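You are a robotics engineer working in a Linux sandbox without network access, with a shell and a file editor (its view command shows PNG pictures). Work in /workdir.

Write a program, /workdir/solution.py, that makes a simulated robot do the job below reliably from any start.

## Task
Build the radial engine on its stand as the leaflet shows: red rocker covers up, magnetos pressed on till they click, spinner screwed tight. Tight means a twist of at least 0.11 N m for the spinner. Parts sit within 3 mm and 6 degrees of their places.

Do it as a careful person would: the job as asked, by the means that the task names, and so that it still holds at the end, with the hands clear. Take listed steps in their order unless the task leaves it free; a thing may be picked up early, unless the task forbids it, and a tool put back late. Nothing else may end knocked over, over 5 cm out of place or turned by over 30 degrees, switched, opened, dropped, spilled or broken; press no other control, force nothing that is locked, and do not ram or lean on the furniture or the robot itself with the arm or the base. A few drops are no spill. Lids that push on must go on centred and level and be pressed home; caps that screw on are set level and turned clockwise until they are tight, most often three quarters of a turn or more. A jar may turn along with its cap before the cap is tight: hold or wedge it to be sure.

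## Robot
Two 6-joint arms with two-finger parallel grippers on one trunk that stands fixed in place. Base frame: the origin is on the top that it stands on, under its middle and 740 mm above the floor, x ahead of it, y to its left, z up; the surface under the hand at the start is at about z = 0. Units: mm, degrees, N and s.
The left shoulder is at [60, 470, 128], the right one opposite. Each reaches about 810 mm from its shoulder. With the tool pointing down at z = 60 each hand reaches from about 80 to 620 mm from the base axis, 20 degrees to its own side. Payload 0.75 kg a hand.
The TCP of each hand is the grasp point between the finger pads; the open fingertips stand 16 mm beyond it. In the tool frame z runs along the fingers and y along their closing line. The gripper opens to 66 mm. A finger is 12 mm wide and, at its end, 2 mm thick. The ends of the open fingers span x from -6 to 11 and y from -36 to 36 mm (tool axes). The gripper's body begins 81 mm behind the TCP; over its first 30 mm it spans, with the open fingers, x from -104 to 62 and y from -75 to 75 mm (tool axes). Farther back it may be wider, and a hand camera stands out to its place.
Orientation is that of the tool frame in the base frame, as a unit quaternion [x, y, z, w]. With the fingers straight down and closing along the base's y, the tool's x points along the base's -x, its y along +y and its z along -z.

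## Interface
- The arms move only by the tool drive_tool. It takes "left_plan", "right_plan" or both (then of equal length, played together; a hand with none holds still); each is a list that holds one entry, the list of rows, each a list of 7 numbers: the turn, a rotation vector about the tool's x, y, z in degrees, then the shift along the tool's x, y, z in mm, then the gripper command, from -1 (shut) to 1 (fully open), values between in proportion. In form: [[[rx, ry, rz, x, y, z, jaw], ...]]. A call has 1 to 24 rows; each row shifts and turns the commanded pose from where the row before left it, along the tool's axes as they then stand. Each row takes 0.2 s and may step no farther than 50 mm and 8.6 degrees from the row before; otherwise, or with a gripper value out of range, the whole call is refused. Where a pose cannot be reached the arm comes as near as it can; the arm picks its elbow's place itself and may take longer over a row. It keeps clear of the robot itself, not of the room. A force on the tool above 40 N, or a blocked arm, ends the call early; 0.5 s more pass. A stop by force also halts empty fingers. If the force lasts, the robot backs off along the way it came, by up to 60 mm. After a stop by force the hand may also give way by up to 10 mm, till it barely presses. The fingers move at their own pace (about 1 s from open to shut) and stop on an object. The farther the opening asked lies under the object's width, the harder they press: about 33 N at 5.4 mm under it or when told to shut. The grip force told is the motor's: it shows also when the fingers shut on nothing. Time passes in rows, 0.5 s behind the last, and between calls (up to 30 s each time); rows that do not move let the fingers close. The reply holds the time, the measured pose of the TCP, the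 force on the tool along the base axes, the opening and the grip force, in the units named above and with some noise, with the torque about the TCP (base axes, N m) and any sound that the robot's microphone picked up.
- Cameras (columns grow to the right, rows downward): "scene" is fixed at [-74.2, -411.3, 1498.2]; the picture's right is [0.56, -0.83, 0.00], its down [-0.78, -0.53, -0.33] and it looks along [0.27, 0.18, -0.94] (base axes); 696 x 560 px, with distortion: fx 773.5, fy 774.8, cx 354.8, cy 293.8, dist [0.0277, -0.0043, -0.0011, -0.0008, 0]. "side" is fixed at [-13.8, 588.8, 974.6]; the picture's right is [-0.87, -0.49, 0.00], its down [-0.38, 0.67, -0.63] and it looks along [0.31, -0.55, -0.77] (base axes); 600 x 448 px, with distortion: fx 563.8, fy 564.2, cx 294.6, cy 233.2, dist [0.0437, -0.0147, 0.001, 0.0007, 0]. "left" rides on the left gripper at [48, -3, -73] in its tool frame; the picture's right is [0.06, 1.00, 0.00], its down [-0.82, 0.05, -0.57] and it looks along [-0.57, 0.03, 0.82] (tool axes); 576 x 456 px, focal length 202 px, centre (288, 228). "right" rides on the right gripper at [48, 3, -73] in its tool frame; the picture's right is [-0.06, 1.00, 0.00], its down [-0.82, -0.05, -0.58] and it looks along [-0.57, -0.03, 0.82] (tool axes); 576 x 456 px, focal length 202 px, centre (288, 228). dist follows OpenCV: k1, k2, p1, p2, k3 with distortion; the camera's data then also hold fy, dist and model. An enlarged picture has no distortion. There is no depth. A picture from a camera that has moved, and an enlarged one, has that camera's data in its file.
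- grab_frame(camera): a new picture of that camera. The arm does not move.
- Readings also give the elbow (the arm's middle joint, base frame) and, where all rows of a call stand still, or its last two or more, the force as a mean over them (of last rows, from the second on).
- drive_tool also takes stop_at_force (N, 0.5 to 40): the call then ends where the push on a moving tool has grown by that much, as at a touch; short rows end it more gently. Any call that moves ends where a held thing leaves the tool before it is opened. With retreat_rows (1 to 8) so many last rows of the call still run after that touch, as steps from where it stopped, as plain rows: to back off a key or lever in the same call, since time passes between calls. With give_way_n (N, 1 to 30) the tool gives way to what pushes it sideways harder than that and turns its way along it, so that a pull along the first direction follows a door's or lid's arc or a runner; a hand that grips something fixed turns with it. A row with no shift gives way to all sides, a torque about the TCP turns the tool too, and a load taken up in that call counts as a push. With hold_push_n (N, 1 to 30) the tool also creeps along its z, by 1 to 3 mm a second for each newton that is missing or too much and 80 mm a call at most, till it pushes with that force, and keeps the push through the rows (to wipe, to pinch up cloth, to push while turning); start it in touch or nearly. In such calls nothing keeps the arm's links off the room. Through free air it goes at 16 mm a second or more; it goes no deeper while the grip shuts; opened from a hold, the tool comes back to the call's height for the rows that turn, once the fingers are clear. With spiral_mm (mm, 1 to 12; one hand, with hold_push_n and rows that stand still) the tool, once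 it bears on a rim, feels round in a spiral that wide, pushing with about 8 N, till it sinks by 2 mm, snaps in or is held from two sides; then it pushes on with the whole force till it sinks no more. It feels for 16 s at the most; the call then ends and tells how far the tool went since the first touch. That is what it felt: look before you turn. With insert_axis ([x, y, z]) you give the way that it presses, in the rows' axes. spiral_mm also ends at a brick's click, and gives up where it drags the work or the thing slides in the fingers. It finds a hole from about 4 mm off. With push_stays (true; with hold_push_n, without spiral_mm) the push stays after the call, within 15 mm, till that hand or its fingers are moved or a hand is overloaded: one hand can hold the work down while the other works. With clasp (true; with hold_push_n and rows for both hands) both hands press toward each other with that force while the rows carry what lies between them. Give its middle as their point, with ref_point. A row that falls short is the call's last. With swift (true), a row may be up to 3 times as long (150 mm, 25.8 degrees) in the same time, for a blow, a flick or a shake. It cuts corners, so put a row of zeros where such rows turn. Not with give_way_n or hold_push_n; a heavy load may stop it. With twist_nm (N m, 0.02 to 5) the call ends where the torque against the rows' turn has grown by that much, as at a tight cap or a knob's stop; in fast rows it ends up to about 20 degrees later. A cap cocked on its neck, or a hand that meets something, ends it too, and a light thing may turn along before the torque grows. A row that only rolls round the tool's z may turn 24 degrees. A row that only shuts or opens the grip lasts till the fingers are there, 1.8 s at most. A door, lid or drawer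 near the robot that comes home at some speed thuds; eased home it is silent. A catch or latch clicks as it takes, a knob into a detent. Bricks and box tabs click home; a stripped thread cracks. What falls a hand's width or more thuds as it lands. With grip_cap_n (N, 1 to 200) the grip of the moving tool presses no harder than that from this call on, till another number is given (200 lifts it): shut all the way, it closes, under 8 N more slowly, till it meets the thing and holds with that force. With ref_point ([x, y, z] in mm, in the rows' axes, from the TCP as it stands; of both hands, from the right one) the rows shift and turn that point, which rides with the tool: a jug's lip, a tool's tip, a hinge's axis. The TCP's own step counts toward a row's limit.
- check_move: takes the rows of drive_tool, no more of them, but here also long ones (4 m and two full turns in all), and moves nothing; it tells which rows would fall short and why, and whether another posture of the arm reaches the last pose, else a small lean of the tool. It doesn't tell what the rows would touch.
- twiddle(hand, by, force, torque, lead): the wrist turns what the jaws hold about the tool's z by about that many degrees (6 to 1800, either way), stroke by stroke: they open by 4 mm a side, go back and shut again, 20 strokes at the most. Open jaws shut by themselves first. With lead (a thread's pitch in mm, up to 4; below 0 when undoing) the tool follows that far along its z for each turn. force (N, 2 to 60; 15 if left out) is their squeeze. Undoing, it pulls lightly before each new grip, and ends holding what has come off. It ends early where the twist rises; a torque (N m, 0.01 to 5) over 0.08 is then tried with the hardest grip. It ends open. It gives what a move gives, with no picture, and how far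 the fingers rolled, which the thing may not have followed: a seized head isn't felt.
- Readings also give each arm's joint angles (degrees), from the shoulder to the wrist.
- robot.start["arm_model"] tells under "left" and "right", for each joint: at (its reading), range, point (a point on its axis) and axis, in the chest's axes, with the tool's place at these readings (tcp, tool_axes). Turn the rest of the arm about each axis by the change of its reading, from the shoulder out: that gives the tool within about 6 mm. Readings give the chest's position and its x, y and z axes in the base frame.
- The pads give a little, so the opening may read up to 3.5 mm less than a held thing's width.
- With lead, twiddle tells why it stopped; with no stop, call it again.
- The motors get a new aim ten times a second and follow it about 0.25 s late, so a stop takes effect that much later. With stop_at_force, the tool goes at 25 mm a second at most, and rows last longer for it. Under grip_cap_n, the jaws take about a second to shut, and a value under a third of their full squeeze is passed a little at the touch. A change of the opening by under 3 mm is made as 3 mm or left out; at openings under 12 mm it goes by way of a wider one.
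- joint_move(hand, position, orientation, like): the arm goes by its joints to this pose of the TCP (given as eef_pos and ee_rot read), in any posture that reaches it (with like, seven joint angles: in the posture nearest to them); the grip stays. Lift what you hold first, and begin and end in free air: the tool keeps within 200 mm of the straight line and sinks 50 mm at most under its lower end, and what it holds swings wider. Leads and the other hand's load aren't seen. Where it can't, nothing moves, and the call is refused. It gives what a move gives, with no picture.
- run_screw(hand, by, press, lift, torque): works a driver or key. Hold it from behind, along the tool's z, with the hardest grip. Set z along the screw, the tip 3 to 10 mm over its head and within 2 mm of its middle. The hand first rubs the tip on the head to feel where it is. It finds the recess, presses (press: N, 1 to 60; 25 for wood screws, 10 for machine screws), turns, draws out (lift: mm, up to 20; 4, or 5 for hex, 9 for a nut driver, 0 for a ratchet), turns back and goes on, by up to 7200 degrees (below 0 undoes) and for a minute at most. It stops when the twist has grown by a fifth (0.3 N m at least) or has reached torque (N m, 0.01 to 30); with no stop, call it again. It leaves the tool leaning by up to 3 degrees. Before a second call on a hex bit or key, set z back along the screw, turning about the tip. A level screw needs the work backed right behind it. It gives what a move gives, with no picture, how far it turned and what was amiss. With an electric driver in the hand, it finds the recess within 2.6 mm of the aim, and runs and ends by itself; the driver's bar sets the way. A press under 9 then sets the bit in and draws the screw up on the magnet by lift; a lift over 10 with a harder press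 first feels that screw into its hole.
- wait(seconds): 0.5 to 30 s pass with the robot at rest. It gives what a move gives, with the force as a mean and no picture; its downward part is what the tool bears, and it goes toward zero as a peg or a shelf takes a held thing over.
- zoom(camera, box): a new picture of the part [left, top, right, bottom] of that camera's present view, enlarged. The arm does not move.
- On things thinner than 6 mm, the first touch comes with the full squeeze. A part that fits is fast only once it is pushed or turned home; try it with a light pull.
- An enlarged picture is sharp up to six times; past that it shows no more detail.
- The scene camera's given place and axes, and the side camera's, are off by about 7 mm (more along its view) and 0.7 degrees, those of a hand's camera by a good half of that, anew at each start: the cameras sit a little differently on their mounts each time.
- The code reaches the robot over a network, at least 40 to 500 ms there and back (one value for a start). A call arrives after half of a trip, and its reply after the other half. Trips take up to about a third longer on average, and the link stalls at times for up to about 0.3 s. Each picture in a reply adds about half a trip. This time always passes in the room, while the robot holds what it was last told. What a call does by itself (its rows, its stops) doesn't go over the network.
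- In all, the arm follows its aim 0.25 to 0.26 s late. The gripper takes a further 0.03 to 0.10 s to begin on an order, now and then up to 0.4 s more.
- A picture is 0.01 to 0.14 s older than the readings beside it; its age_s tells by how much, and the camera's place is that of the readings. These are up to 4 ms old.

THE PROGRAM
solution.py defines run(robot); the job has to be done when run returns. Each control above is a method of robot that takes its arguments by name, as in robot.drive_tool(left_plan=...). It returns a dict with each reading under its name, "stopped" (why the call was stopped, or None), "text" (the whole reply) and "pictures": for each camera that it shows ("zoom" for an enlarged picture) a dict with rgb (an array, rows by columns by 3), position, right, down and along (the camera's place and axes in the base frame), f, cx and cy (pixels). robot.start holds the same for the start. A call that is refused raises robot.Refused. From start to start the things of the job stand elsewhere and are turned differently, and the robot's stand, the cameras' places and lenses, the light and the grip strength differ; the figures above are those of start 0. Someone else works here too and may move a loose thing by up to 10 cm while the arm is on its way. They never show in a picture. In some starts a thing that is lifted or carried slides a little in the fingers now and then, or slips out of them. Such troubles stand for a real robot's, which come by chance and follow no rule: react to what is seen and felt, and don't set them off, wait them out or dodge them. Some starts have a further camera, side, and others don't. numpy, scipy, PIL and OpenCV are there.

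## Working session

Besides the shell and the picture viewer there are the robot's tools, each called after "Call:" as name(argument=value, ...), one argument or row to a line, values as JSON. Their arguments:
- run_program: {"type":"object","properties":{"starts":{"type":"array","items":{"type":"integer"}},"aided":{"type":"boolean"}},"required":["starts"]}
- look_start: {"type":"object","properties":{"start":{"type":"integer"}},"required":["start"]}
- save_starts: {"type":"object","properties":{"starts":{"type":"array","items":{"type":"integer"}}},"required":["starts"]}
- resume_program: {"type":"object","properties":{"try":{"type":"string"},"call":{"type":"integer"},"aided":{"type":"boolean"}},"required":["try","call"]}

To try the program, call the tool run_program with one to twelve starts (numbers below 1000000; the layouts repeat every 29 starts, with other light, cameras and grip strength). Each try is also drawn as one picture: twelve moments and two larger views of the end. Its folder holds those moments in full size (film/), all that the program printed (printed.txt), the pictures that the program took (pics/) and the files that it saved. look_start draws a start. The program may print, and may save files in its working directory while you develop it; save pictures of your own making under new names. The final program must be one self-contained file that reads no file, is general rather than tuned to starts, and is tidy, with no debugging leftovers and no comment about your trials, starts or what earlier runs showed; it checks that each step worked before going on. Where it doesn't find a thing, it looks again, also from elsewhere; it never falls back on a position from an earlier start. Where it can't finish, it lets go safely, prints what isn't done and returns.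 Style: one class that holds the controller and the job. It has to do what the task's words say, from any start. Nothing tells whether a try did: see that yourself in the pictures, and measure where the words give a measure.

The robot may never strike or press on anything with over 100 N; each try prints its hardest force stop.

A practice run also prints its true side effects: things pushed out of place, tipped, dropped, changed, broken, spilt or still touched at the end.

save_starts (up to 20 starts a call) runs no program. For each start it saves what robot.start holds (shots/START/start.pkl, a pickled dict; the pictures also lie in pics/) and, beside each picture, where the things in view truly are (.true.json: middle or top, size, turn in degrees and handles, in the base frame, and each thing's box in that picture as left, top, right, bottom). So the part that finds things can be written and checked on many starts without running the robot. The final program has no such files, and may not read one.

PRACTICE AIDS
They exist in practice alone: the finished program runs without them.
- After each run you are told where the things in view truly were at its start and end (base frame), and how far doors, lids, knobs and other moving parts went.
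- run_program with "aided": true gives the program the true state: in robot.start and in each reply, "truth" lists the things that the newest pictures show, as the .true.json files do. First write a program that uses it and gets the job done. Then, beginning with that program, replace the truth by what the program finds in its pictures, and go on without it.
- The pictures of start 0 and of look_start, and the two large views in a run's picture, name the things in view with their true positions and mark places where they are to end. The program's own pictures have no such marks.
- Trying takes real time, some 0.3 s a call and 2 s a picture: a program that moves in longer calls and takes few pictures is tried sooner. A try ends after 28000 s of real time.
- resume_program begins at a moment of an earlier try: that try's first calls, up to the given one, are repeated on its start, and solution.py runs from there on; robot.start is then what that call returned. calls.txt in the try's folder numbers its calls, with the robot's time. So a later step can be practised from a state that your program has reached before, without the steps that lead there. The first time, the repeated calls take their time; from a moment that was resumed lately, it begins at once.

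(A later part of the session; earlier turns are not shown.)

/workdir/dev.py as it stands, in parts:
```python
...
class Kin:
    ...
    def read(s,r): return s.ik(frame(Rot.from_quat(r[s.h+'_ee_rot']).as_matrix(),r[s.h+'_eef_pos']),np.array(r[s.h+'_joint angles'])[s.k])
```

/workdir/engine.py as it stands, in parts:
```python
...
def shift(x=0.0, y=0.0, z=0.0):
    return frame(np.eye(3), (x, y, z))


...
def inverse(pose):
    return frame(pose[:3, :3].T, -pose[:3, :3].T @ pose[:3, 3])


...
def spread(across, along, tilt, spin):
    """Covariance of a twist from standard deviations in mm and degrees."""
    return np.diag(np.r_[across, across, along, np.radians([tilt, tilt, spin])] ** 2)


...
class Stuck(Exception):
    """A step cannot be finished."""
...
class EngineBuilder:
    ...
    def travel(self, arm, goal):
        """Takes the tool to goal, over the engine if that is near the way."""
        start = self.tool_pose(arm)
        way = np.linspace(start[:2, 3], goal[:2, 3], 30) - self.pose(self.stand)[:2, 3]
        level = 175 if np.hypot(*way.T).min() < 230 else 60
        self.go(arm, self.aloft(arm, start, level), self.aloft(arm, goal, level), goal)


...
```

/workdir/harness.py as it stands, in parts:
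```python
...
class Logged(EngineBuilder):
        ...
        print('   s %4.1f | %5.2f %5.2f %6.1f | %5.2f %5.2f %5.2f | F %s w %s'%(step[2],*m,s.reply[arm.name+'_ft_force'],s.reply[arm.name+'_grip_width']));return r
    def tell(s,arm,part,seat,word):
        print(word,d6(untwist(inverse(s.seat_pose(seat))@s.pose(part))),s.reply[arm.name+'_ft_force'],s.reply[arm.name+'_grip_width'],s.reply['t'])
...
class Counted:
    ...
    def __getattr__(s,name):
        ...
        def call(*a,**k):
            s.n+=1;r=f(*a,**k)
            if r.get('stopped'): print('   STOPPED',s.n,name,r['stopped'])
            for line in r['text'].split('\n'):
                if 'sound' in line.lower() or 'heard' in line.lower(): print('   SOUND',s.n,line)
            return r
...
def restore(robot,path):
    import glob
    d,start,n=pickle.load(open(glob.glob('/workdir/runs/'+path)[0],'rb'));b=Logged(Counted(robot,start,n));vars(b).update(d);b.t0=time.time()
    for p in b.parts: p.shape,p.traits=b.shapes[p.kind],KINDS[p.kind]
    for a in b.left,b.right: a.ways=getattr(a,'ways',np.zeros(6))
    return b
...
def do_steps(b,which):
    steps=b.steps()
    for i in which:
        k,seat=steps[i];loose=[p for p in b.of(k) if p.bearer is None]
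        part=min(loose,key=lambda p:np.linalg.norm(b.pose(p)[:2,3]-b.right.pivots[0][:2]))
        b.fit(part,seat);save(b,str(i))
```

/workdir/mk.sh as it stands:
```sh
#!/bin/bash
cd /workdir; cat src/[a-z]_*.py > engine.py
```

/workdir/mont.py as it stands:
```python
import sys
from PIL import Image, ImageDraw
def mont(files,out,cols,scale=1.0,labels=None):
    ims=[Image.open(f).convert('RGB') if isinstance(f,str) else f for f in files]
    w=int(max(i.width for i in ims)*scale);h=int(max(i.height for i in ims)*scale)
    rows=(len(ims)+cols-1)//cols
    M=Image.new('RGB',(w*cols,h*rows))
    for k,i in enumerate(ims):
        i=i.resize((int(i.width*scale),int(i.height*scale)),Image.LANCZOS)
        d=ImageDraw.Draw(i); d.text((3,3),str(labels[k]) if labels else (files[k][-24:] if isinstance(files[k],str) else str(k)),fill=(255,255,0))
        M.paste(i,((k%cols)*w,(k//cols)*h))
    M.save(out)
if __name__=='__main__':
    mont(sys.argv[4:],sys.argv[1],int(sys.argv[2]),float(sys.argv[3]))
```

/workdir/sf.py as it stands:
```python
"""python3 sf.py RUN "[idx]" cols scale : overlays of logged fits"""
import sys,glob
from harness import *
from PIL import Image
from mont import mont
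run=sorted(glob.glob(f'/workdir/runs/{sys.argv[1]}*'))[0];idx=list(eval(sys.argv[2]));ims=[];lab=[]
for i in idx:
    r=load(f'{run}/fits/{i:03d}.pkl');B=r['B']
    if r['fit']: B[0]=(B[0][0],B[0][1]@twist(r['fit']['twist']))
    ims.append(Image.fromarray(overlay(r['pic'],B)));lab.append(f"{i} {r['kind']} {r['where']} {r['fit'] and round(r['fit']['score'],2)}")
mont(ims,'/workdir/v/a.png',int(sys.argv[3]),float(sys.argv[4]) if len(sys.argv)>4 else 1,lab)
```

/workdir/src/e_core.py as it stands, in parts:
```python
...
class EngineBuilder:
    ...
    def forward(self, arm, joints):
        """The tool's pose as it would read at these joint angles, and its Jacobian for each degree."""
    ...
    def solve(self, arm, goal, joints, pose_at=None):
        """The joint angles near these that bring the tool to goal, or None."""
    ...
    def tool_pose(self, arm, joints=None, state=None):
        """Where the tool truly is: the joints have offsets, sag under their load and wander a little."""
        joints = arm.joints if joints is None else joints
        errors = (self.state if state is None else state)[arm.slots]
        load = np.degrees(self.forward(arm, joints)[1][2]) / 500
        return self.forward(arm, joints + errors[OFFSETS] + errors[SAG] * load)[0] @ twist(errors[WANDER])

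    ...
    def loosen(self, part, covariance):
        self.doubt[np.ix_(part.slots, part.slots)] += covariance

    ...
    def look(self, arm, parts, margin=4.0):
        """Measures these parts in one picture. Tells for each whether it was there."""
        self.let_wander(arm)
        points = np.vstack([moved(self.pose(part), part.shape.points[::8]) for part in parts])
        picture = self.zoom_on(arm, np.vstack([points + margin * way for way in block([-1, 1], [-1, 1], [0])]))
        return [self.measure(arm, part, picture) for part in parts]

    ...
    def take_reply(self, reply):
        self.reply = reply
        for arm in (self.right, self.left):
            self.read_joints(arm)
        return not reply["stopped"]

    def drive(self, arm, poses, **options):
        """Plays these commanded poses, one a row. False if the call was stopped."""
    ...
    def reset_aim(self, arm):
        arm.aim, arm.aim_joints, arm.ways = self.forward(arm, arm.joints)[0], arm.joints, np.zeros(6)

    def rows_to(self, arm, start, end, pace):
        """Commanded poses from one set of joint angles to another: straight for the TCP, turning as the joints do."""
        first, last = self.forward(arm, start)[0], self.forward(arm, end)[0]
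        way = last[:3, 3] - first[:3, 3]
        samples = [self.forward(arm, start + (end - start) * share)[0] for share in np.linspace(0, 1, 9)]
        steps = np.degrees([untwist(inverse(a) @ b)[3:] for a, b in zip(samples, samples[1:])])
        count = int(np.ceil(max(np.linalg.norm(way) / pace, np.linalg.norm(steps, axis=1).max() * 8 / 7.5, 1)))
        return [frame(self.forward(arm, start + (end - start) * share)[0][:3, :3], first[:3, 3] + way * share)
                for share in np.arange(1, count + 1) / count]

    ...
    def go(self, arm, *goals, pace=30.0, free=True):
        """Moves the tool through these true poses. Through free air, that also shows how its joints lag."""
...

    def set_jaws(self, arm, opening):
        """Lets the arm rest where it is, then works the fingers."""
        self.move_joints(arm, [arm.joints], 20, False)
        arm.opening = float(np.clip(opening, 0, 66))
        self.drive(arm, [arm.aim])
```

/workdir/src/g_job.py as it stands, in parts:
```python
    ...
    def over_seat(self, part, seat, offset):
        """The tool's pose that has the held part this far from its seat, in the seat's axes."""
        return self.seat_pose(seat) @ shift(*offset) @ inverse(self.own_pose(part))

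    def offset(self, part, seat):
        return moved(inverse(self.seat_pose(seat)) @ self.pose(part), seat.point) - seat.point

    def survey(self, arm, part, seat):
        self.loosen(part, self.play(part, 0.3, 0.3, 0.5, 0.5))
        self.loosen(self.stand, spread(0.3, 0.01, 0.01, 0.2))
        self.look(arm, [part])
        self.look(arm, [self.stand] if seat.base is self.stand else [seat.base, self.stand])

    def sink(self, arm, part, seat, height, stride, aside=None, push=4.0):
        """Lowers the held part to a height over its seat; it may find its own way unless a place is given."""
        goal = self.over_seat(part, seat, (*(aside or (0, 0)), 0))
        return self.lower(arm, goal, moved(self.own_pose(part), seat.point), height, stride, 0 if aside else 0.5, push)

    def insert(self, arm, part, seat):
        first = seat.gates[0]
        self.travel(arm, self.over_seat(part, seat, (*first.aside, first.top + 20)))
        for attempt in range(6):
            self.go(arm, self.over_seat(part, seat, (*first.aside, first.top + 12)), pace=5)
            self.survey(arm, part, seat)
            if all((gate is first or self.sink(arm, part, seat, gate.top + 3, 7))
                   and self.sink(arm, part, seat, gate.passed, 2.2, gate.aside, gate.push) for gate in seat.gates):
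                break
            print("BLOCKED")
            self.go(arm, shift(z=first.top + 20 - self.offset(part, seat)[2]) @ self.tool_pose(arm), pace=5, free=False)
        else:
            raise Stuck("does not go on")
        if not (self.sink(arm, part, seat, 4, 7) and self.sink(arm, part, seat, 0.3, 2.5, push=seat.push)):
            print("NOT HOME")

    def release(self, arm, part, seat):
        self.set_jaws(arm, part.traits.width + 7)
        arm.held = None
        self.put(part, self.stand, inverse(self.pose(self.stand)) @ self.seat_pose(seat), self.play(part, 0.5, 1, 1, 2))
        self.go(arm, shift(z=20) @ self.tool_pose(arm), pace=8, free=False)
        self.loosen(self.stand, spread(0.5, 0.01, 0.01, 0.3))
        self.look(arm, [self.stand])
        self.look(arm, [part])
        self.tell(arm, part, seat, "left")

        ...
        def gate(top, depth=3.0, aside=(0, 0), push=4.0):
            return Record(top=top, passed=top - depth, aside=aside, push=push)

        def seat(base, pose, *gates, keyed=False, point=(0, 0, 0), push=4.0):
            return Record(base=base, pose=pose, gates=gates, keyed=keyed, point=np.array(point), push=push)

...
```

View /workdir/v/a.png

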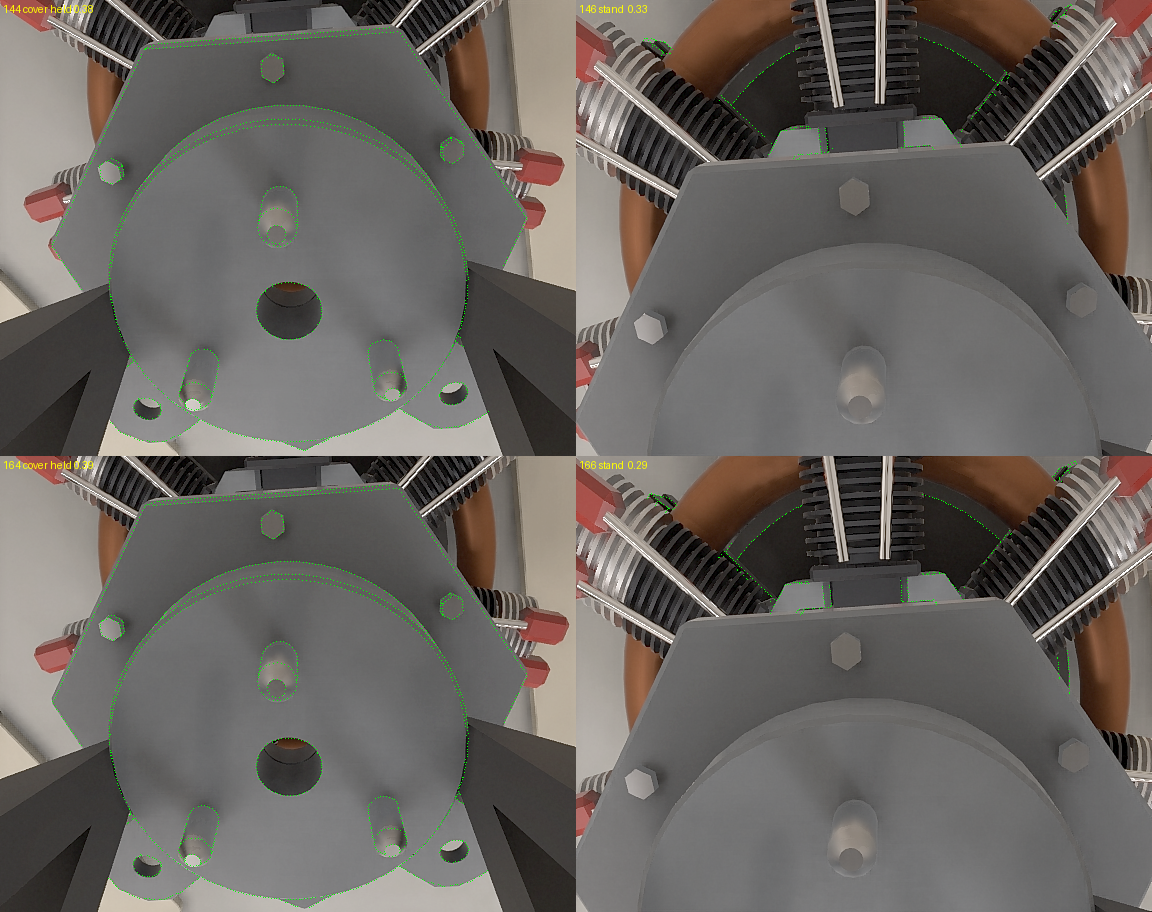

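```bash
cd /workdir && python3 - <<'EOF'
p='src/g_job.py';s=open(p).read()
s=s.replace('''            print("BLOCKED")
''','''            print("BLOCKED");self.on_block(arm,part,seat)
''')
open(p,'w').write(s)
EOF
./mk.sh; cat > solution.py <<'EOF'
import sys; sys.path.insert(0,'/workdir')
from harness import *
def run(robot):
    b=restore(robot,'015*/cp_8.pkl')
    def on_block(arm,part,seat):
        b.tell(arm,part,seat,'blocked');save(b,'blocked')
        r=robot.drive_tool(right_plan=[[[0,0,0,0,0,0,-1]]*3],hold_push_n=5,spiral_mm=2);print(r['text']);b.take_reply(r);b.tell(arm,part,seat,'after spiral')
        r=robot.drive_tool(right_plan=[[[0,0,0,0,0,0,-1]]*3]);b.take_reply(r);b.tell(arm,part,seat,'after rest')
        b.look(arm,[part]);b.tell(arm,part,seat,'looked')
        raise SystemExit
    b.on_block=on_block
    import harness
    old=harness.save
    def save(b,n):
        del b.on_block;old(b,n)
    do_steps(b,range(9,12))
EOF
```

```text
(no output)
```

Call:
resume_program(
  try="015_start24",
  call=342,
  aided=true,
)

```text
start 24: the program ran to its end; ended at 499 s after 34 calls; force stops 0; side effects: radial front is still touched; picture: runs/017_start24/film.png
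truly, at the start (base frame, mm): engine stand middle [341.0, -196.0, 75.0], turned -104.0 degrees; exhaust ring middle [282.0, -373.0, 15.0], turned -90.0 degrees; cam drum middle [282.0, -373.0, 20.0], turned -90.0 degrees; engine cylinder middle [190.0, -12.0, 24.0], turned -76.0 degrees; engine cylinder middle [168.0, 80.0, 24.0], turned -76.0 degrees; engine cylinder middle [255.0, 4.0, 24.0], turned -76.0 degrees; engine cylinder middle [232.0, 95.0, 24.0], turned -76.0 degrees; engine cylinder middle [319.0, 20.0, 24.0], turned -76.0 degrees; engine cylinder middle [296.0, 111.0, 24.0], turned -76.0 degrees; engine cylinder middle [383.0, 36.0, 24.0], turned -76.0 degrees; front crankcase middle [432.0, -351.0, 23.0], turned -90.0 degrees; planet gear middle [329.0, -501.0, 14.0], turned -90.0 degrees; planet gear middle [377.0, -501.0, 14.0], turned -90.0 degrees; planet gear middle [425.0, -501.0, 14.0], turned -90.0 degrees; sun gear middle [473.0, -500.0, 19.0], turned -90.0 degrees; nose case middle [371.0, 131.0, 24.0], turned -76.0 degrees
truly, at the end (base frame, mm): engine stand middle [342.0, -196.0, 75.0], turned -104.0 degrees; exhaust ring middle [342.0, -196.0, 41.0], turned 90.0 degrees; cam drum middle [342.0, -196.0, 58.0], turned -21.0 degrees; engine cylinder middle [399.0, -210.0, 64.0], turned -14.0 degrees; engine cylinder middle [296.0, -158.0, 64.0], turned 140.0 degrees; engine cylinder middle [388.0, -160.0, 64.0], turned 38.0 degrees; engine cylinder middle [283.0, -208.0, 64.0], turned -168.0 degrees; engine cylinder middle [343.0, -137.0, 64.0], turned 89.0 degrees; engine cylinder middle [366.0, -250.0, 64.0], turned -65.0 degrees; engine cylinder middle [315.0, -249.0, 64.0], turned -117.0 degrees; front crankcase middle [340.0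, -196.0, 85.0], turned -105.0 degrees; planet gear middle [329.0, -501.0, 14.0], turned -90.0 degrees; planet gear middle [377.0, -501.0, 14.0], turned -90.0 degrees; planet gear middle [425.0, -501.0, 14.0], turned -90.0 degrees; sun gear middle [473.0, -500.0, 19.0], turned -90.0 degrees; nose case middle [371.0, 131.0, 24.0], turned -76.0 degrees
16  0.41   80.7 |  0.15 -0.04 -0.45 | F [1.7, 2.8, 3.8] w 57.0
   s -2.2 | -0.17  0.36   79.9 |  0.03 -0.03 -0.45 | F [0.2, 1.6, 3.4] w 57.0
   s -2.2 | -0.82 -0.14   76.7 |  0.04  0.09 -0.45 | F [2.3, 2.4, 4.5] w 57.0
   s -2.2 | -0.01 -0.33   75.8 |  0.04  0.08 -0.22 | F [-1.2, 0.5, 4.6] w 57.0
   s -2.2 |  0.09 -0.02   74.2 |  0.02 -0.14 -0.10 | F [1.0, 0.3, 4.9] w 57.0
   s -2.2 |  0.13  0.49   71.9 |  0.00 -0.25  0.01 | F [1.0, -0.1, 5.4] w 57.0
   s -2.2 |  0.28  0.37   71.0 |  0.02 -0.14 -0.22 | F [0.6, 2.7, 9.0] w 57.0
   s -1.5 |  0.07  0.32   68.0 | -0.09 -0.13 -0.21 | F [1.2, 1.1, 4.0] w 57.0
   s -2.2 | -0.03 -0.69   64.8 | -0.10 -0.13 -0.32 | F [1.0, 2.1, 4.6] w 57.0
   s -2.2 | -0.05 -0.64   64.8 |  0.28  0.17 -0.22 | F [-2.0, -1.2, 5.7] w 57.0
   s -2.2 |  0.09 -0.59   64.7 |  0.15  0.07 -0.22 | F [0.9, 0.3, 16.0] w 57.0
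  lower to 62.0 -> False
BLOCKED
blocked [ 0.65  0.48 64.66 -0.1   0.13 -0.22] [0.9, 0.3, 16.0] 57.0 485.9
== checkpoint blocked call 373 t 485.9 real 45
t: 497.4
left_eef_pos: [298.2, 383.3, 260.6]
left_ee_rot: [0.001, 1.0, -0.006, 0.004]
left_ft_force: [-0.7, 0.0, -0.4]
left_mean force: [-0.11, -0.01, -0.03]
left_wrist_torque: [-0.01, -0.01, -0.02]
left_grip_width: 65.9
left_finger_force: 0.1
left_joint angles: [19.7, -20.1, 0.0, 104.4, 0.5, 95.1, 19.6]
left_elbow: [14.9, 486.1, 429.9]
right_eef_pos: [338.5, -198.9, 95.5]
right_ee_rot: [0.992, -0.127, -0.006, 0.008]
right_ft_force: [-1.7, -1.4, 0.0]
right_mean force: [0.22, 0.02, 6.75]
right_wrist_torque: [-0.01, 0.16, -0.03]
right_grip_width: 57.0
right_finger_force: 28.9
right_joint angles: [44.2, 11.1, 0.0, 101.7, -0.1, 68.4, -121.2]
right_elbow: [143.0, -388.9, 411.0]
right joints allow a turn about the tool's z of: [290.0, -50.0]
the right tool went since the first touch: [-0.8, -0.1, -65.9]
chest position: [-0.1, 0.0, 128.0]
chest axes: [[1.0, 0.0, 0.0], [0.0, 1.0, 0.0], [0.0, 0.0, 1.0]]
stopped in row 3 (right hand): it sank and bears again, or is held from two sides; the commanded pose is now the measured one
after spiral [ 0.69 -0.27 -1.24  0.64  0.48 -0.39] [-1.7, -1.4, 0.0] 57.0 497.4
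after rest [ 0.69 -0.27 -1.24  0.64  0.48 -0.39] [-0.7, -1.0, 1.1] 57.0 498.9
  [148] t=498.9 cover held score 0.33 n1127 tw [ 0.03  0.12  0.57 -0.04 -0.08 -0.02] sd [0.1 0.2 0.2 0.1 0.1 0.1] 0.2s
  [149] t=498.9 cover held score 0.33 n1142 tw [ 0.13  0.2   0.78  0.01 -0.31  0.01] sd [2. 2. 4. 5. 5. 5.] 0.2s
looked [ 0.54 -0.24 -1.03  0.56  0.38 -0.39] [-0.7, -1.0, 1.1] 57.0 498.9
```

```bash
cd /workdir && python3 - <<'EOF'
p='src/g_job.py';s=open(p).read()
a=s.index('    def insert(');b=s.index('    def release(')
s=s[:a]+'''    def insert(self, arm, part, seat):
        first = seat.gates[0]
        self.travel(arm, self.over_seat(part, seat, (*first.aside, first.top + 20)))
        for attempt in range(4):
            self.go(arm, self.over_seat(part, seat, (*first.aside, first.top + 12)), pace=5)
            self.survey(arm, part, seat)
            if all((gate is first or self.sink(arm, part, seat, gate.top + 3, 7))
                   and self.sink(arm, part, seat, gate.passed, 2.2, gate.aside, gate.push) for gate in seat.gates):
                self.sink(arm, part, seat, 4, 7) and self.sink(arm, part, seat, 0.3, 2.5, push=seat.push)
            if self.offset(part, seat)[2] > 1.2:
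                self.press(arm, 6, spiral_mm=2)
                self.look(arm, [part])
                self.tell(arm, part, seat, "felt")
            if self.offset(part, seat)[2] < 1.5:
                return
            self.go(arm, shift(z=first.top + 20 - self.offset(part, seat)[2]) @ self.tool_pose(arm), pace=5, free=False)
        raise Stuck("does not go on")

'''+s[b:]
open(p,'w').write(s)
p='src/e_core.py';s=open(p).read()
b=s.index('    def set_jaws(')
s=s[:b]+'''    def press(self, arm, force, **options):
        """Lets the arm push straight down with this force, then rest."""
        lower = self.solve(arm, shift(z=-10) @ self.tool_pose(arm), arm.joints, self.tool_pose)
        way = (inverse(self.forward(arm, arm.joints)[0]) @ self.forward(arm, lower)[0])[:3, 3]
        self.drive(arm, [arm.aim] * 3, hold_push_n=force, insert_axis=list(way / np.linalg.norm(way)), **options)
        self.reset_aim(arm)

'''+s[b:]
open(p,'w').write(s)
p='harness.py';s=open(p).read()
s=s.replace("    for a in b.left,b.right:","    for a in b.left,b.right:")
s=s.replace("if r.get('stopped'): print(","if k.get('hold_push_n') or name=='twiddle': print('   TEXT',[l for l in r['text'].split('\\n') if not l.startswith(('left_','right_','chest','t:','right joints','left joints')) or l.startswith('right_mean')])\n            elif r.get('stopped'): print(")
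open(p,'w').write(s)
EOF
./mk.sh; cat > solution.py <<'EOF'
import sys; sys.path.insert(0,'/workdir')
from harness import *
def run(robot):
    b=restore(robot,'015*/cp_8.pkl')
    do_steps(b,range(9,16))
EOF
cat > log.sh <<'EOF'
#!/bin/bash
# log.sh RUN [pattern-from] : printed text without the fits
f=$(ls -d /workdir/runs/$1*/printed.txt | head -1)
sed -n "/${2:-.}/,\$p" $f | grep -v '^  \[' | cut -c1-${W:-200}
EOF
chmod +x log.sh
```

```text
(no output)
```

Call:
resume_program(
  try="015_start24",
  call=342,
  aided=true,
)

```text
start 24: the program crashed; ended at 628 s after 95 calls; force stops 0; side effects: radial front is still touched; picture: runs/018_start24/film.png
truly, at the start (base frame, mm): engine stand middle [341.0, -196.0, 75.0], turned -104.0 degrees; exhaust ring middle [282.0, -373.0, 15.0], turned -90.0 degrees; cam drum middle [282.0, -373.0, 20.0], turned -90.0 degrees; engine cylinder middle [190.0, -12.0, 24.0], turned -76.0 degrees; engine cylinder middle [168.0, 80.0, 24.0], turned -76.0 degrees; engine cylinder middle [255.0, 4.0, 24.0], turned -76.0 degrees; engine cylinder middle [232.0, 95.0, 24.0], turned -76.0 degrees; engine cylinder middle [319.0, 20.0, 24.0], turned -76.0 degrees; engine cylinder middle [296.0, 111.0, 24.0], turned -76.0 degrees; engine cylinder middle [383.0, 36.0, 24.0], turned -76.0 degrees; front crankcase middle [432.0, -351.0, 23.0], turned -90.0 degrees; planet gear middle [329.0, -501.0, 14.0], turned -90.0 degrees; planet gear middle [377.0, -501.0, 14.0], turned -90.0 degrees; planet gear middle [425.0, -501.0, 14.0], turned -90.0 degrees; sun gear middle [473.0, -500.0, 19.0], turned -90.0 degrees; nose case middle [371.0, 131.0, 24.0], turned -76.0 degrees
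truly, at the end (base frame, mm): engine stand middle [342.0, -196.0, 75.0], turned -104.0 degrees; exhaust ring middle [342.0, -196.0, 41.0], turned 90.0 degrees; cam drum middle [342.0, -196.0, 58.0], turned -21.0 degrees; engine cylinder middle [399.0, -211.0, 64.0], turned -15.0 degrees; engine cylinder middle [296.0, -158.0, 64.0], turned 140.0 degrees; engine cylinder middle [389.0, -160.0, 64.0], turned 38.0 degrees; engine cylinder middle [284.0, -208.0, 64.0], turned -168.0 degrees; engine cylinder middle [343.0, -137.0, 64.0], turned 89.0 degrees; engine cylinder middle [367.0, -250.0, 64.0], turned -65.0 degrees; engine cylinder middle [316.0, -249.0, 64.0], turned -117.0 degrees; front crankcase middle [336.0, -195.0, 190.0], turned -102.0 degrees; planet gear middle [329.0, -501.0, 14.0], turned -90.0 degrees; planet gear middle [377.0, -501.0, 14.0], turned -90.0 degrees; sun gear middle [473.0, -500.0, 19.0], turned -90.0 degrees; nose case middle [371.0, 131.0, 24.0], turned -76.0 degrees; propeller middle [254.0, 183.0, 16.0], turned 14.0 degrees
.12 -0.27 -0.17 -0.19 -0.17  0.06] sd [6.  6.  0.5 0.3 0.3 6. ] 0.3s
   s -2.2 | -0.03 -0.24   91.1 | -0.10 -0.37 -0.73 | F [0.5, 1.4, 4.8] w 57.0
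   s -2.2 |  0.70 -0.43   88.6 |  0.17  0.05 -0.63 | F [0.3, -0.3, 3.9] w 57.0
   s -2.2 |  0.39 -0.19   85.9 | -0.09 -0.15 -0.05 | F [0.5, 1.5, 4.1] w 57.0
   s -2.2 | -1.07  0.70   83.7 |  0.04 -0.05  0.30 | F [0.0, 0.2, 3.2] w 57.0
   s -2.2 |  0.25 -0.79   82.0 |  0.17  0.16 -0.06 | F [0.2, 1.0, 4.2] w 57.0
   s -2.2 | -0.26 -0.62   79.3 |  0.04 -0.05  0.19 | F [2.4, 1.1, 3.7] w 57.0
   s -2.2 | -0.51  0.39   78.2 |  0.03 -0.16  0.31 | F [1.6, 1.1, 4.9] w 57.0
   s -2.2 |  0.21 -0.59   75.0 | -0.30 -0.01  0.07 | F [1.1, 0.9, 4.7] w 57.0
   s -2.2 |  0.19  0.37   72.6 | -0.39  0.24  0.07 | F [-0.6, -1.0, 4.7] w 57.0
   s -2.2 |  0.18  0.41   71.2 |  0.17  0.05 -0.16 | F [9.1, 9.5, 2.9] w 57.0
   s -2.2 | -0.31 -0.27   69.7 |  0.16  0.05  0.20 | F [8.2, 8.2, 2.4] w 57.0
   s -2.2 |  0.14  0.03   66.4 |  0.13 -0.29  0.20 | F [0.9, 1.6, 4.0] w 57.0
   s -2.2 |  0.27  0.02   65.0 | -0.09 -0.15  0.20 | F [-5.4, -6.3, 3.4] w 57.0
   s -2.2 |  0.19  0.04   65.0 |  0.16  0.05  0.31 | F [-1.2, 0.0, 10.5] w 57.0
   s -1.5 |  0.23  0.08   65.0 |  0.04 -0.05  0.20 | F [-1.1, -0.4, 11.4] w 57.0
  lower to 62.0 -> False
   TEXT ['right_mean force: [-1.17, -1.88, 9.0]', 'the right tool went since the first touch: [-0.6, 0.1, -62.3]', 'stopped in row 3 (right hand): it sank and bears again, or is held from two sides; the commanded pose is now the measured one']
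  [166] t=621.6 cover held score 0.28 n1158 tw [-0.02 -0.07 -0.01  0.08 -0.    0.02] sd [0.1 0.2 0.3 0.1 0.1 0.1] 0.2s
  [167] t=621.6 cover held score 0.32 n1154 tw [ 0.03  0.45  0.49  1.18 -0.06 -0.04] sd [2. 2. 4. 5. 5. 5.] 0.2s
felt [-0.02  0.34  3.19  1.29 -0.14  1.13] [-1.4, -1.6, 1.0] 57.0 621.6
Traceback (most recent call last):
  File "solution.py", line 5, in run
    do_steps(b,range(9,16))
    ~~~~~~~~^^^^^^^^^^^^^^^
  File "/workdir/harness.py", line 108, in do_steps
    b.fit(part,seat);save(b,str(i))
    ~~~~~^^^^^^^^^^^
  File "/workdir/engine.py", line 950, in fit
    self.insert(arm, part, seat)
    ~~~~~~~~~~~^^^^^^^^^^^^^^^^^
  File "/workdir/engine.py", line 929, in insert
    raise Stuck("does not go on")
engine.Stuck: does not go on
```

```bash
cd /workdir && ./log.sh 018 | grep -v '^   s'; python3 sf.py 018 "[149,167]" 2 1
```

```text
cover cost 1.2 tool z [-0.  0. -1.] yaw -180 spin 0
  lower to 0.0 -> True
at part [ 0.37 -0.7  -0.12]
width 57.0 28.7
in hand [ 0.14 -1.13  1.03 -0.04 -0.04 -0.16]
  lower to 62.0 -> False
   TEXT ['right_mean force: [-1.05, 0.53, 8.48]', 'the right tool went since the first touch: [-0.7, -0.7, -61.3]']
felt [ 0.84 -0.27  3.93  0.12  0.37  0.34] [2.2, 2.9, 4.9] 57.0 507.6
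  lower to 62.0 -> False
   TEXT ['right_mean force: [-2.79, -1.84, 6.73]', 'the right tool went since the first touch: [-0.3, 0.7, -52.2]']
felt [ 0.05 -0.46 12.79 -0.25 -0.76  0.21] [-2.7, -1.3, 6.1] 57.0 538.1
  lower to 62.0 -> False
   TEXT ['right_mean force: [-2.54, -0.94, 8.41]', 'the right tool went since the first touch: [-0.2, 0.2, -52.0]']
felt [ 0.15 -0.3  13.38 -1.79  0.12 -0.3 ] [-2.5, -0.1, 11.6] 57.0 577.5
  lower to 62.0 -> False
   TEXT ['right_mean force: [-1.17, -1.88, 9.0]', 'the right tool went since the first touch: [-0.6, 0.1, -62.3]', 'stopped in row 3 (right hand): it sank and bears again, or is held from two sides; t
felt [-0.02  0.34  3.19  1.29 -0.14  1.13] [-1.4, -1.6, 1.0] 57.0 621.6
Traceback (most recent call last):
  File "solution.py", line 5, in run
    do_steps(b,range(9,16))
    ~~~~~~~~^^^^^^^^^^^^^^^
  File "/workdir/harness.py", line 108, in do_steps
    b.fit(part,seat);save(b,str(i))
    ~~~~~^^^^^^^^^^^
  File "/workdir/engine.py", line 950, in fit
    self.insert(arm, part, seat)
    ~~~~~~~~~~~^^^^^^^^^^^^^^^^^
  File "/workdir/engine.py", line 929, in insert
    raise Stuck("does not go on")
engine.Stuck: does not go on
```

View /workdir/v/a.png

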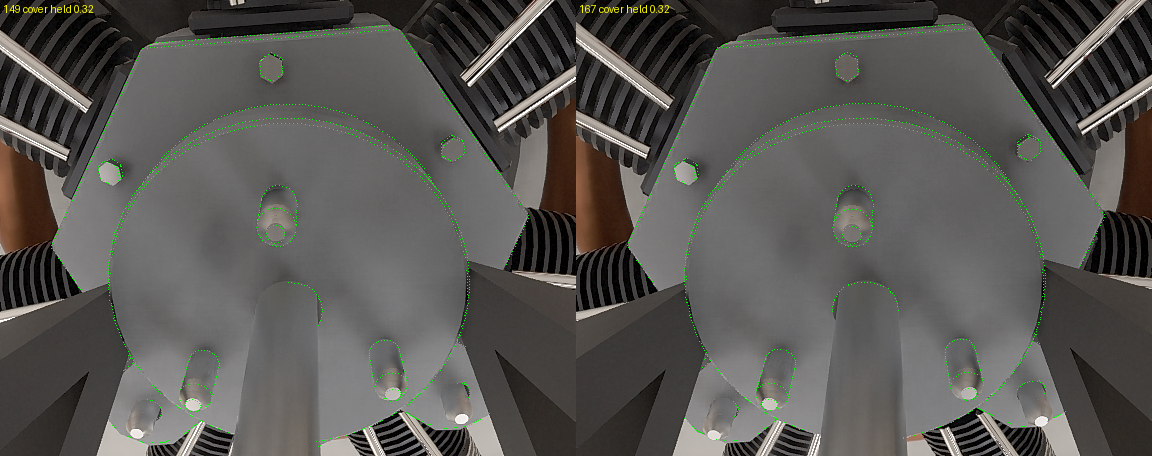

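```bash
cd /workdir && python3 - <<'EOF'
p='src/g_job.py';s=open(p).read()
a=s.index('    def insert(');b=s.index('    def release(')
s=s[:a]+'''    def slide_on(self, arm, part, seat):
        """Takes the held part through the gates of its seat, feeling for the way where it is blocked. True once it is home."""
        for force in (6, 10, 14, None):
            if (all((gate is seat.gates[0] or self.sink(arm, part, seat, gate.top + 3, 7))
                    and self.sink(arm, part, seat, gate.passed, 2.2, gate.aside, gate.push) for gate in seat.gates)
                    and self.sink(arm, part, seat, 4, 7)):
                self.sink(arm, part, seat, 0, 2.5, push=seat.push)
            height = self.offset(part, seat)[2]
            if height < 1.5 or force is None:
                return height < 2.5
            self.press(arm, force, spiral_mm=2)
            self.look(arm, [part])
            self.tell(arm, part, seat, "felt")
            if self.offset(part, seat)[2] > max(height - 1, seat.gates[0].passed):
                return False

    def insert(self, arm, part, seat):
        first = seat.gates[0]
        self.travel(arm, self.over_seat(part, seat, (*first.aside, first.top + 20)))
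        for attempt in range(4):
            self.go(arm, self.over_seat(part, seat, (*first.aside, first.top + 12)), pace=5)
            self.survey(arm, part, seat)
            if self.slide_on(arm, part, seat):
                return
            self.go(arm, shift(z=first.top + 20 - self.offset(part, seat)[2]) @ self.tool_pose(arm), pace=5, free=False)
        raise Stuck("does not go on")

'''+s[b:]
s=s.replace('''        self.loosen(self.stand, spread(0.5, 0.01, 0.01, 0.3))
''','''        self.renew_aim(arm)
        self.loosen(self.stand, spread(0.5, 0.01, 0.01, 0.3))
''')
open(p,'w').write(s)
p='src/e_core.py';s=open(p).read()
b=s.index('    def rows_to(')
s=s[:b]+'''    def renew_aim(self, arm):
        """Tells the arm outright the pose that the rows are reckoned from; a push leaves that a little uncertain."""
        self.take_reply(self.robot.joint_move(hand=arm.name, position=list(arm.aim[:3, 3]), like=self.reply[arm.name + "_joint angles"],
                                              orientation=list(Rotation.from_matrix(arm.aim[:3, :3]).as_quat())))

'''+s[b:]
open(p,'w').write(s)
p='harness.py';s=open(p).read()
s=s.replace("    def tell(s,arm","""    def renew_aim(s,arm):
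        q=arm.joints;p=s.tool_pose(arm);t=s.reply['t'];super().renew_aim(arm);print('renew: aim-q before',arm.aim_joints-q,'after',arm.aim_joints-arm.joints,'moved',(s.tool_pose(arm)-p)[:3,3],'lag',arm.lag.T.ravel(),s.reply['t']-t,s.reply['text'].split('\\n')[-1])
    def tell(s,arm""")
open(p,'w').write(s)
EOF
./mk.sh
```

```text
(no output)
```

Call:
resume_program(
  try="015_start24",
  call=342,
  aided=true,
)

```text
start 24: the program ran to its end; ended at 761 s after 241 calls; force stops 0; side effects: none; picture: runs/019_start24/film.png
truly, at the start (base frame, mm): engine stand middle [341.0, -196.0, 75.0], turned -104.0 degrees; exhaust ring middle [282.0, -373.0, 15.0], turned -90.0 degrees; cam drum middle [282.0, -373.0, 20.0], turned -90.0 degrees; engine cylinder middle [190.0, -12.0, 24.0], turned -76.0 degrees; engine cylinder middle [168.0, 80.0, 24.0], turned -76.0 degrees; engine cylinder middle [255.0, 4.0, 24.0], turned -76.0 degrees; engine cylinder middle [232.0, 95.0, 24.0], turned -76.0 degrees; engine cylinder middle [319.0, 20.0, 24.0], turned -76.0 degrees; engine cylinder middle [296.0, 111.0, 24.0], turned -76.0 degrees; engine cylinder middle [383.0, 36.0, 24.0], turned -76.0 degrees; front crankcase middle [432.0, -351.0, 23.0], turned -90.0 degrees; planet gear middle [329.0, -501.0, 14.0], turned -90.0 degrees; planet gear middle [377.0, -501.0, 14.0], turned -90.0 degrees; planet gear middle [425.0, -501.0, 14.0], turned -90.0 degrees; sun gear middle [473.0, -500.0, 19.0], turned -90.0 degrees; nose case middle [371.0, 131.0, 24.0], turned -76.0 degrees
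truly, at the end (base frame, mm): engine stand middle [342.0, -196.0, 75.0], turned -104.0 degrees; exhaust ring middle [342.0, -196.0, 41.0], turned 90.0 degrees; cam drum middle [342.0, -196.0, 58.0], turned -21.0 degrees; engine cylinder middle [399.0, -210.0, 64.0], turned -14.0 degrees; engine cylinder middle [296.0, -158.0, 64.0], turned 140.0 degrees; engine cylinder middle [389.0, -160.0, 64.0], turned 38.0 degrees; engine cylinder middle [284.0, -208.0, 64.0], turned -168.0 degrees; engine cylinder middle [343.0, -137.0, 64.0], turned 89.0 degrees; engine cylinder middle [367.0, -250.0, 64.0], turned -65.0 degrees; engine cylinder middle [316.0, -249.0, 64.0], turned -117.0 degrees; front crankcase middle [340.0, -196.0, 85.0], turned -104.0 degrees; planet gear middle [359.0, -200.0, 94.0], turned -113.0 degrees; planet gear middle [337.0, -180.0, 94.0], turned 22.0 degrees; planet gear middle [329.0, -209.0, 94.0], turned -118.0 degrees; sun gear middle [342.0, -196.0, 99.0], turned -146.0 degrees; nose case middle [371.0, 131.0, 24.0], turned -76.0 degrees
.10  0.06 | F [-0.3, 0.0, 3.0] w 14.4
   s -2.2 |  0.90 -0.65   65.6 | -0.18 -0.01  0.06 | F [3.1, 1.7, 4.9] w 14.4
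   s -2.2 |  0.30 -0.45   63.7 | -0.18 -0.00  0.06 | F [1.8, 1.6, 4.2] w 14.4
   s -2.2 | -0.61 -0.25   61.2 | -0.18 -0.00  0.07 | F [1.0, 1.7, 4.1] w 14.4
   s -2.2 | -0.52 -0.05   59.6 | -0.18 -0.00  0.07 | F [3.0, 1.7, 5.3] w 14.4
   s -2.2 | -0.54  0.48   56.5 |  0.05  0.03 -0.18 | F [3.0, 3.1, 4.2] w 14.4
   s -2.2 |  0.02 -0.00   54.6 |  0.07 -0.09 -0.29 | F [2.0, 2.6, 4.4] w 14.4
   s -2.2 | -0.28 -0.30   52.7 |  0.07 -0.08 -0.29 | F [1.4, 1.0, 3.9] w 14.4
   s -2.2 | -0.08 -0.10   52.0 |  0.07 -0.08 -0.29 | F [0.3, 1.1, 4.3] w 14.4
   s -2.2 |  0.01  0.05   49.2 |  0.18 -0.07 -0.28 | F [-0.3, 1.8, 4.8] w 14.4
   s -2.2 |  0.21  0.15   47.1 |  0.18 -0.07 -0.28 | F [1.2, 1.6, 4.7] w 14.4
   s -2.2 |  0.30  0.16   46.6 |  0.18 -0.07 -0.40 | F [2.3, 1.8, 8.8] w 14.4
   s -2.2 |  0.34  0.10   46.6 |  0.28  0.06 -0.40 | F [-0.8, -2.2, 8.4] w 14.4
  lower to 43.0 -> False
   TEXT ['right_mean force: [0.42, 0.4, 7.13]', 'the right tool went since the first touch: [0.0, 0.5, -48.1]', 'stopped in row 3 (right hand): it sank and bears again, or is held from two sides; the commanded pose is now the measured one']
  [240] t=754.0 sun held score 0.30 n430 tw [0.33 0.14 0.08 0.27 0.07 0.11] sd [0.2 0.1 0.5 0.1 0.1 0.2] 0.1s
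  [241] t=754.0 sun held score 0.46 n415 tw [0.32 0.09 0.23 0.3  0.26 5.54] sd [2. 2. 4. 5. 5. 5.] 0.2s
felt [-0.3  -0.28 -1.27 -0.06 -0.1   5.03] [0.3, -0.5, -0.9] 14.1 754.0
  lower to 43.0 -> True
  lower to 15.0 -> True
  lower to 9.0 -> True
  lower to 4.0 -> True
  lower to 0.0 -> True
renew: aim-q before [ 0.01 -0.64 -0.72 -0.1   0.23 -0.06] after [ 0.01 -0.65 -0.6  -0.    0.06 -0.07] moved [ 0.2  -0.3   0.49] lag [-0.   -0.83 -0.88 -0.13  0.13 -0.16  0.08  0.79  0.34  0.22  0.19  0.22] 1.0 chest axes: [[1.0, 0.0, 0.0], [0.0, 1.0, 0.0], [0.0, 0.0, 1.0]]
  [242] t=759.7 stand  score 0.21 n367 tw [-0.   -0.2  -0.04 -0.06  0.02 -0.26] sd [0.7 0.7 0.4 0.1 0.1 0.3] 0.2s
  [243] t=759.7 stand  score 0.21 n365 tw [-0.01 -0.22 -0.09 -0.08  0.02 -0.26] sd [6.  6.  0.5 0.3 0.3 6. ] 0.3s
  [244] t=759.7 sun fitted score 0.40 n471 tw [-0.21 -0.14 -1.05 -0.06 -0.15  6.32] sd [0.5 0.5 1.1 1.  1.  2. ] 0.1s
  [245] t=759.7 sun fitted score 0.40 n465 tw [-0.22 -0.15 -1.09 -0.08 -0.18  6.38] sd [2.1 2.1 4.2 5.1 5.1 5.4] 0.2s
left [-0.12 -0.13 -0.79 -0.06 -0.14  6.3 ] [-2.1, -1.6, -2.6] 22.9 759.7
== checkpoint 15 call 583 t 759.7 real 376
```

```bash
cd /workdir && W=230 ./log.sh 019 | grep -v '^   s' | grep -v 'True$'; ./log.sh 019 '^magneto' | head -45
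```

```text
cover cost 1.2 tool z [-0.  0. -1.] yaw -180 spin 0
at part [-0.1   0.55  0.57]
width 57.0 29.4
in hand [ 0.13 -0.72 -0.03  0.33  0.13 -0.08]
  lower to 62.0 -> False
   TEXT ['right_mean force: [-2.86, -1.6, 7.33]', 'the right tool went since the first touch: [-0.1, 0.4, -52.7]']
felt [-0.19 -0.39 12.2  -0.88 -0.28  0.12] [-2.4, -2.3, 7.7] 57.0 496.3
renew: aim-q before [ 0.19 -1.32 -0.82  0.21  1.12  0.08] after [ 0.18 -1.12 -0.76  0.03  0.15  0.14] moved [-2.59 -1.72  1.62] lag [ 0.21 -0.48  0.1  -0.04  0.    0.25  0.2   0.62  0.48  0.22  0.31  0.23] 1.0 chest axes: [[1.0, 0
left [-0.18  0.27 -0.74  0.42 -0.15 -0.21] [-0.1, 0.2, -5.0] 65.1 504.8
== checkpoint 9 call 383 t 504.8 real 83
magneto cost 2.3 tool z [ 0.  0. -1.] yaw 0 spin 90
at part [ 0.41 -0.33  0.21]
width 15.2 29.0
in hand [-0.17 -0.12  0.19  0.18  0.03  0.2 ]
   SOUND 410 heard: snap
renew: aim-q before [ 0.08 -1.58 -0.95 -0.05  0.34  0.14] after [ 0.07 -1.57 -0.88 -0.05  0.26  0.13] moved [-0.   0.1  0.4] lag [ 0.05 -0.56 -0.39  0.07 -0.01  0.26  0.21  0.36  0.47  0.2   0.31  0.17] 1.0 chest axes: [[1.0, 0.0,
left [ 0.3   0.11 -1.02  0.02 -0.06 -0.  ] [1.2, 0.1, -6.7] 22.9 547.9
== checkpoint 10 call 416 t 547.9 real 130
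magneto cost 2.2 tool z [ 0.  0. -1.] yaw 0 spin 90
at part [ 0.51 -0.44  0.13]
width 15.2 28.8
in hand [-0.   -0.29 -0.44 -0.24 -0.19 -0.37]
   SOUND 442 heard: snap
renew: aim-q before [-0.18 -1.5  -0.93  0.22  0.25 -0.48] after [-0.19 -1.49 -0.71  0.22  0.03 -0.49] moved [0.2 0.3 1.1] lag [-0.1  -0.61 -0.55  0.1   0.13 -0.08  0.16  0.48  0.47  0.25  0.37  0.16] 1.0 chest axes: [[1.0, 0.0, 0.
left [-0.07 -0.21 -0.96 -0.   -0.04  0.  ] [0.3, 0.5, -7.1] 22.9 587.9
== checkpoint 11 call 448 t 587.9 real 176
planet cost 3.0 tool z [ 0.  0. -1.] yaw 0 spin -90
at part [-0.03  0.34 -0.14]
width 14.8 28.7
in hand [-0.08 -0.12 -0.65  0.1  -0.06  0.69]
renew: aim-q before [-0.03 -1.69 -0.56  0.01 -0.14  0.12] after [ 0.01 -1.64 -0.55 -0.07 -0.12  0.18] moved [0.1  0.1  0.41] lag [ 0.02 -0.82  0.02  0.11 -0.48  0.15  0.17  0.6   0.29  0.24  0.18  0.18] 0.8999999999999773 chest ax
left [ 0.   -0.03 -0.07  0.01  0.    0.  ] [0.1, 1.6, -5.7] 21.8 627.3
== checkpoint 12 call 479 t 627.3 real 221
planet cost 3.0 tool z [ 0.  0. -1.] yaw 0 spin -75
at part [ 0.75 -1.19  0.42]
width 14.8 29.3
in hand [-0.1  -0.68 -0.91  0.04  0.04 -0.18]
renew: aim-q before [-0.15 -1.44 -0.91  0.24  0.31 -0.28] after [-0.13 -1.44 -0.83  0.24  0.23 -0.26] moved [ 0.2 -0.   0.4] lag [-0.16 -0.59 -0.51  0.17 -0.01 -0.12  0.16  0.46  0.5   0.24  0.25  0.24] 1.0 chest axes: [[1.0, 0.0,
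left [-0.55 -0.61 -1.51  0.53 -0.16 -0.98] [0.2, 0.7, -6.6] 21.8 669.2
== checkpoint 13 call 512 t 669.2 real 265
planet cost 3.3 tool z [ 0.  0. -1.] yaw 90 spin 0
at part [-0.51 -0.44 -0.5 ]
width 14.4 29.0
in hand [-0.74 -0.04  0.41  0.07  0.13 -1.24]
renew: aim-q before [ 0.21 -1.33 -1.03 -0.19  0.43  0.19] after [ 0.21 -1.32 -1.   -0.19  0.38  0.19] moved [0.  0.  0.3] lag [ 0.2  -0.76 -0.29 -0.31 -0.09  0.11  0.14  0.52  0.55  0.21  0.31  0.24] 0.900000000000091 chest axes: 
left [ 0.72  0.34 -1.49  0.04 -0.31  1.46] [1.3, 1.4, -6.7] 22.2 708.7
== checkpoint 14 call 544 t 708.7 real 308
sun cost 4.2 tool z [ 0.  0. -1.] yaw 90 spin -60
at part [-0.58 -0.5  -0.22]
width 14.4 29.1
in hand [-0.7   0.06  1.02  0.18 -0.03 -1.32]
  lower to 43.0 -> False
   TEXT ['right_mean force: [0.42, 0.4, 7.13]', 'the right tool went since the first touch: [0.0, 0.5, -48.1]', 'stopped in row 3 (right hand): it sank and bears again, or is held from two sides; the commanded pose is now the meas
felt [-0.3  -0.28 -1.27 -0.06 -0.1   5.03] [0.3, -0.5, -0.9] 14.1 754.0
renew: aim-q before [ 0.01 -0.64 -0.72 -0.1   0.23 -0.06] after [ 0.01 -0.65 -0.6  -0.    0.06 -0.07] moved [ 0.2  -0.3   0.49] lag [-0.   -0.83 -0.88 -0.13  0.13 -0.16  0.08  0.79  0.34  0.22  0.19  0.22] 1.0 chest axes: [[1.0, 0
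left [-0.12 -0.13 -0.79 -0.06 -0.14  6.3 ] [-2.1, -1.6, -2.6] 22.9 759.7
== checkpoint 15 call 583 t 759.7 real 376
magneto cost 2.3 tool z [ 0.  0. -1.] yaw 0 spin 90
   s -6.0 |  0.98 -0.21   16.9 | -0.06  0.10  0.08 | F [0.2, -0.1, 5.3] w 30.0
   s -6.0 | -0.57  1.02    9.9 | -0.05  0.21  0.20 | F [4.4, -0.2, 2.5] w 30.0
   s -6.0 |  0.51 -0.60    5.2 |  0.05 -0.24  0.20 | F [1.0, 1.3, 5.5] w 30.0
   s -5.2 | -0.41  0.33   -0.2 |  0.06 -0.24  0.20 | F [1.1, -1.2, 5.1] w 30.0
  lower to 0.0 -> True
at part [ 0.41 -0.33  0.21]
width 15.2 29.0
in hand [-0.17 -0.12  0.19  0.18  0.03  0.2 ]
   s -2.2 |  0.87 -0.37   18.8 | -0.23  0.02 -0.04 | F [1.5, 1.2, 4.9] w 15.2
   s -2.2 |  0.02  0.29   17.6 | -0.32  0.08 -0.04 | F [0.9, 0.3, 4.7] w 15.2
   s -2.2 | -0.17  0.18   13.8 |  0.11  0.34 -0.30 | F [1.5, 2.1, 4.1] w 15.2
   s -2.2 | -0.93 -1.03   11.1 | -0.11  0.21 -0.04 | F [2.2, 2.7, 3.9] w 15.2
   s -2.2 | -0.34  0.12    8.9 |  0.16 -0.22 -0.03 | F [3.1, 1.8, 4.1] w 15.2
   s -1.5 | -0.24  0.22    8.6 |  0.16 -0.22 -0.03 | F [-0.6, 0.9, 4.4] w 15.2
   s -1.5 | -0.27 -0.30    6.1 | -0.07  0.06  0.03 | F [-4.0, -3.9, 0.3] w 15.2
  lower to 8.0 -> True
   s -2.1 | -0.29 -0.34    4.9 | -0.17  0.12 -0.13 | F [-1.0, 0.3, 4.6] w 15.2
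   s -1.5 |  0.01 -0.14    3.9 | -0.17  0.12 -0.13 | F [0.4, 1.2, 4.1] w 15.2
  lower to 4.0 -> True
   SOUND 410 heard: snap
   s -2.5 |  0.03 -0.03    0.0 |  0.06 -0.16 -0.03 | F [2.2, 3.4, 5.7] w 15.2
  lower to 0.0 -> True
renew: aim-q before [ 0.08 -1.58 -0.95 -0.05  0.34  0.14] after [ 0.07 -1.57 -0.88 -0.05  0.26  0.13] moved [-0.   0.1  0.4] lag [ 0.05 -0.56 -0.39  0.07 -0.01  0.26  0.21  0.36  0.47  0.2   0.31  0.1
left [ 0.3   0.11 -1.02  0.02 -0.06 -0.  ] [1.2, 0.1, -6.7] 22.9 547.9
== checkpoint 10 call 416 t 547.9 real 130
magneto cost 2.2 tool z [ 0.  0. -1.] yaw 0 spin 90
   s -6.0 | -0.72  0.16   15.2 | -0.18  0.02  0.20 | F [0.4, 0.2, 6.1] w 30.0
   s -6.0 | -0.21 -0.20    8.5 | -0.07  0.36 -0.03 | F [1.8, 0.7, 5.8] w 30.0
   s -6.0 | -0.40 -0.58    2.9 | -0.06 -0.21 -0.48 | F [0.9, 1.7, 5.0] w 30.0
   s -2.9 | -0.51  0.44   -0.1 |  0.05  0.25 -0.14 | F [-0.2, 0.0, 4.5] w 30.0
  lower to 0.0 -> True
at part [ 0.51 -0.44  0.13]
width 15.2 28.8
in hand [-0.   -0.29 -0.44 -0.24 -0.19 -0.37]
   s -2.2 |  0.26 -0.18   19.8 | -0.07  0.02 -0.32 | F [1.6, 1.4, 3.8] w 15.2
   s -2.2 |  0.71  0.63   17.4 | -0.03 -0.09  0.04 | F [1.1, 0.8, 4.8] w 15.2
   s -2.2 | -0.24 -0.20   14.8 | -0.07  0.02  0.04 | F [1.5, 1.6, 5.0] w 15.2
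   s -2.2 |  0.01  0.22   13.3 | -0.03 -0.09  0.19 | F [1.2, 0.5, 5.4] w 15.2
   s -2.2 |  0.52 -0.30   10.3 |  0.17  0.34 -0.33 | F [1.2, 1.4, 4.1] w 15.2
   s -2.2 |  0.24 -0.15    7.9 |  0.04  0.05 -0.06 | F [0.6, 0.8, 4.6] w 15.2
  lower to 8.0 -> True
   s -3.9 | -0.18 -0.42    5.4 |  0.14  0.09  0.04 | F [1.9, 0.4, 5.5] w 15.2
   s -1.5 |  0.25 -0.28    3.7 |  0.00 -0.20  0.41 | F [1.2, 0.5, 5.1] w 15.2
  lower to 4.0 -> True
```

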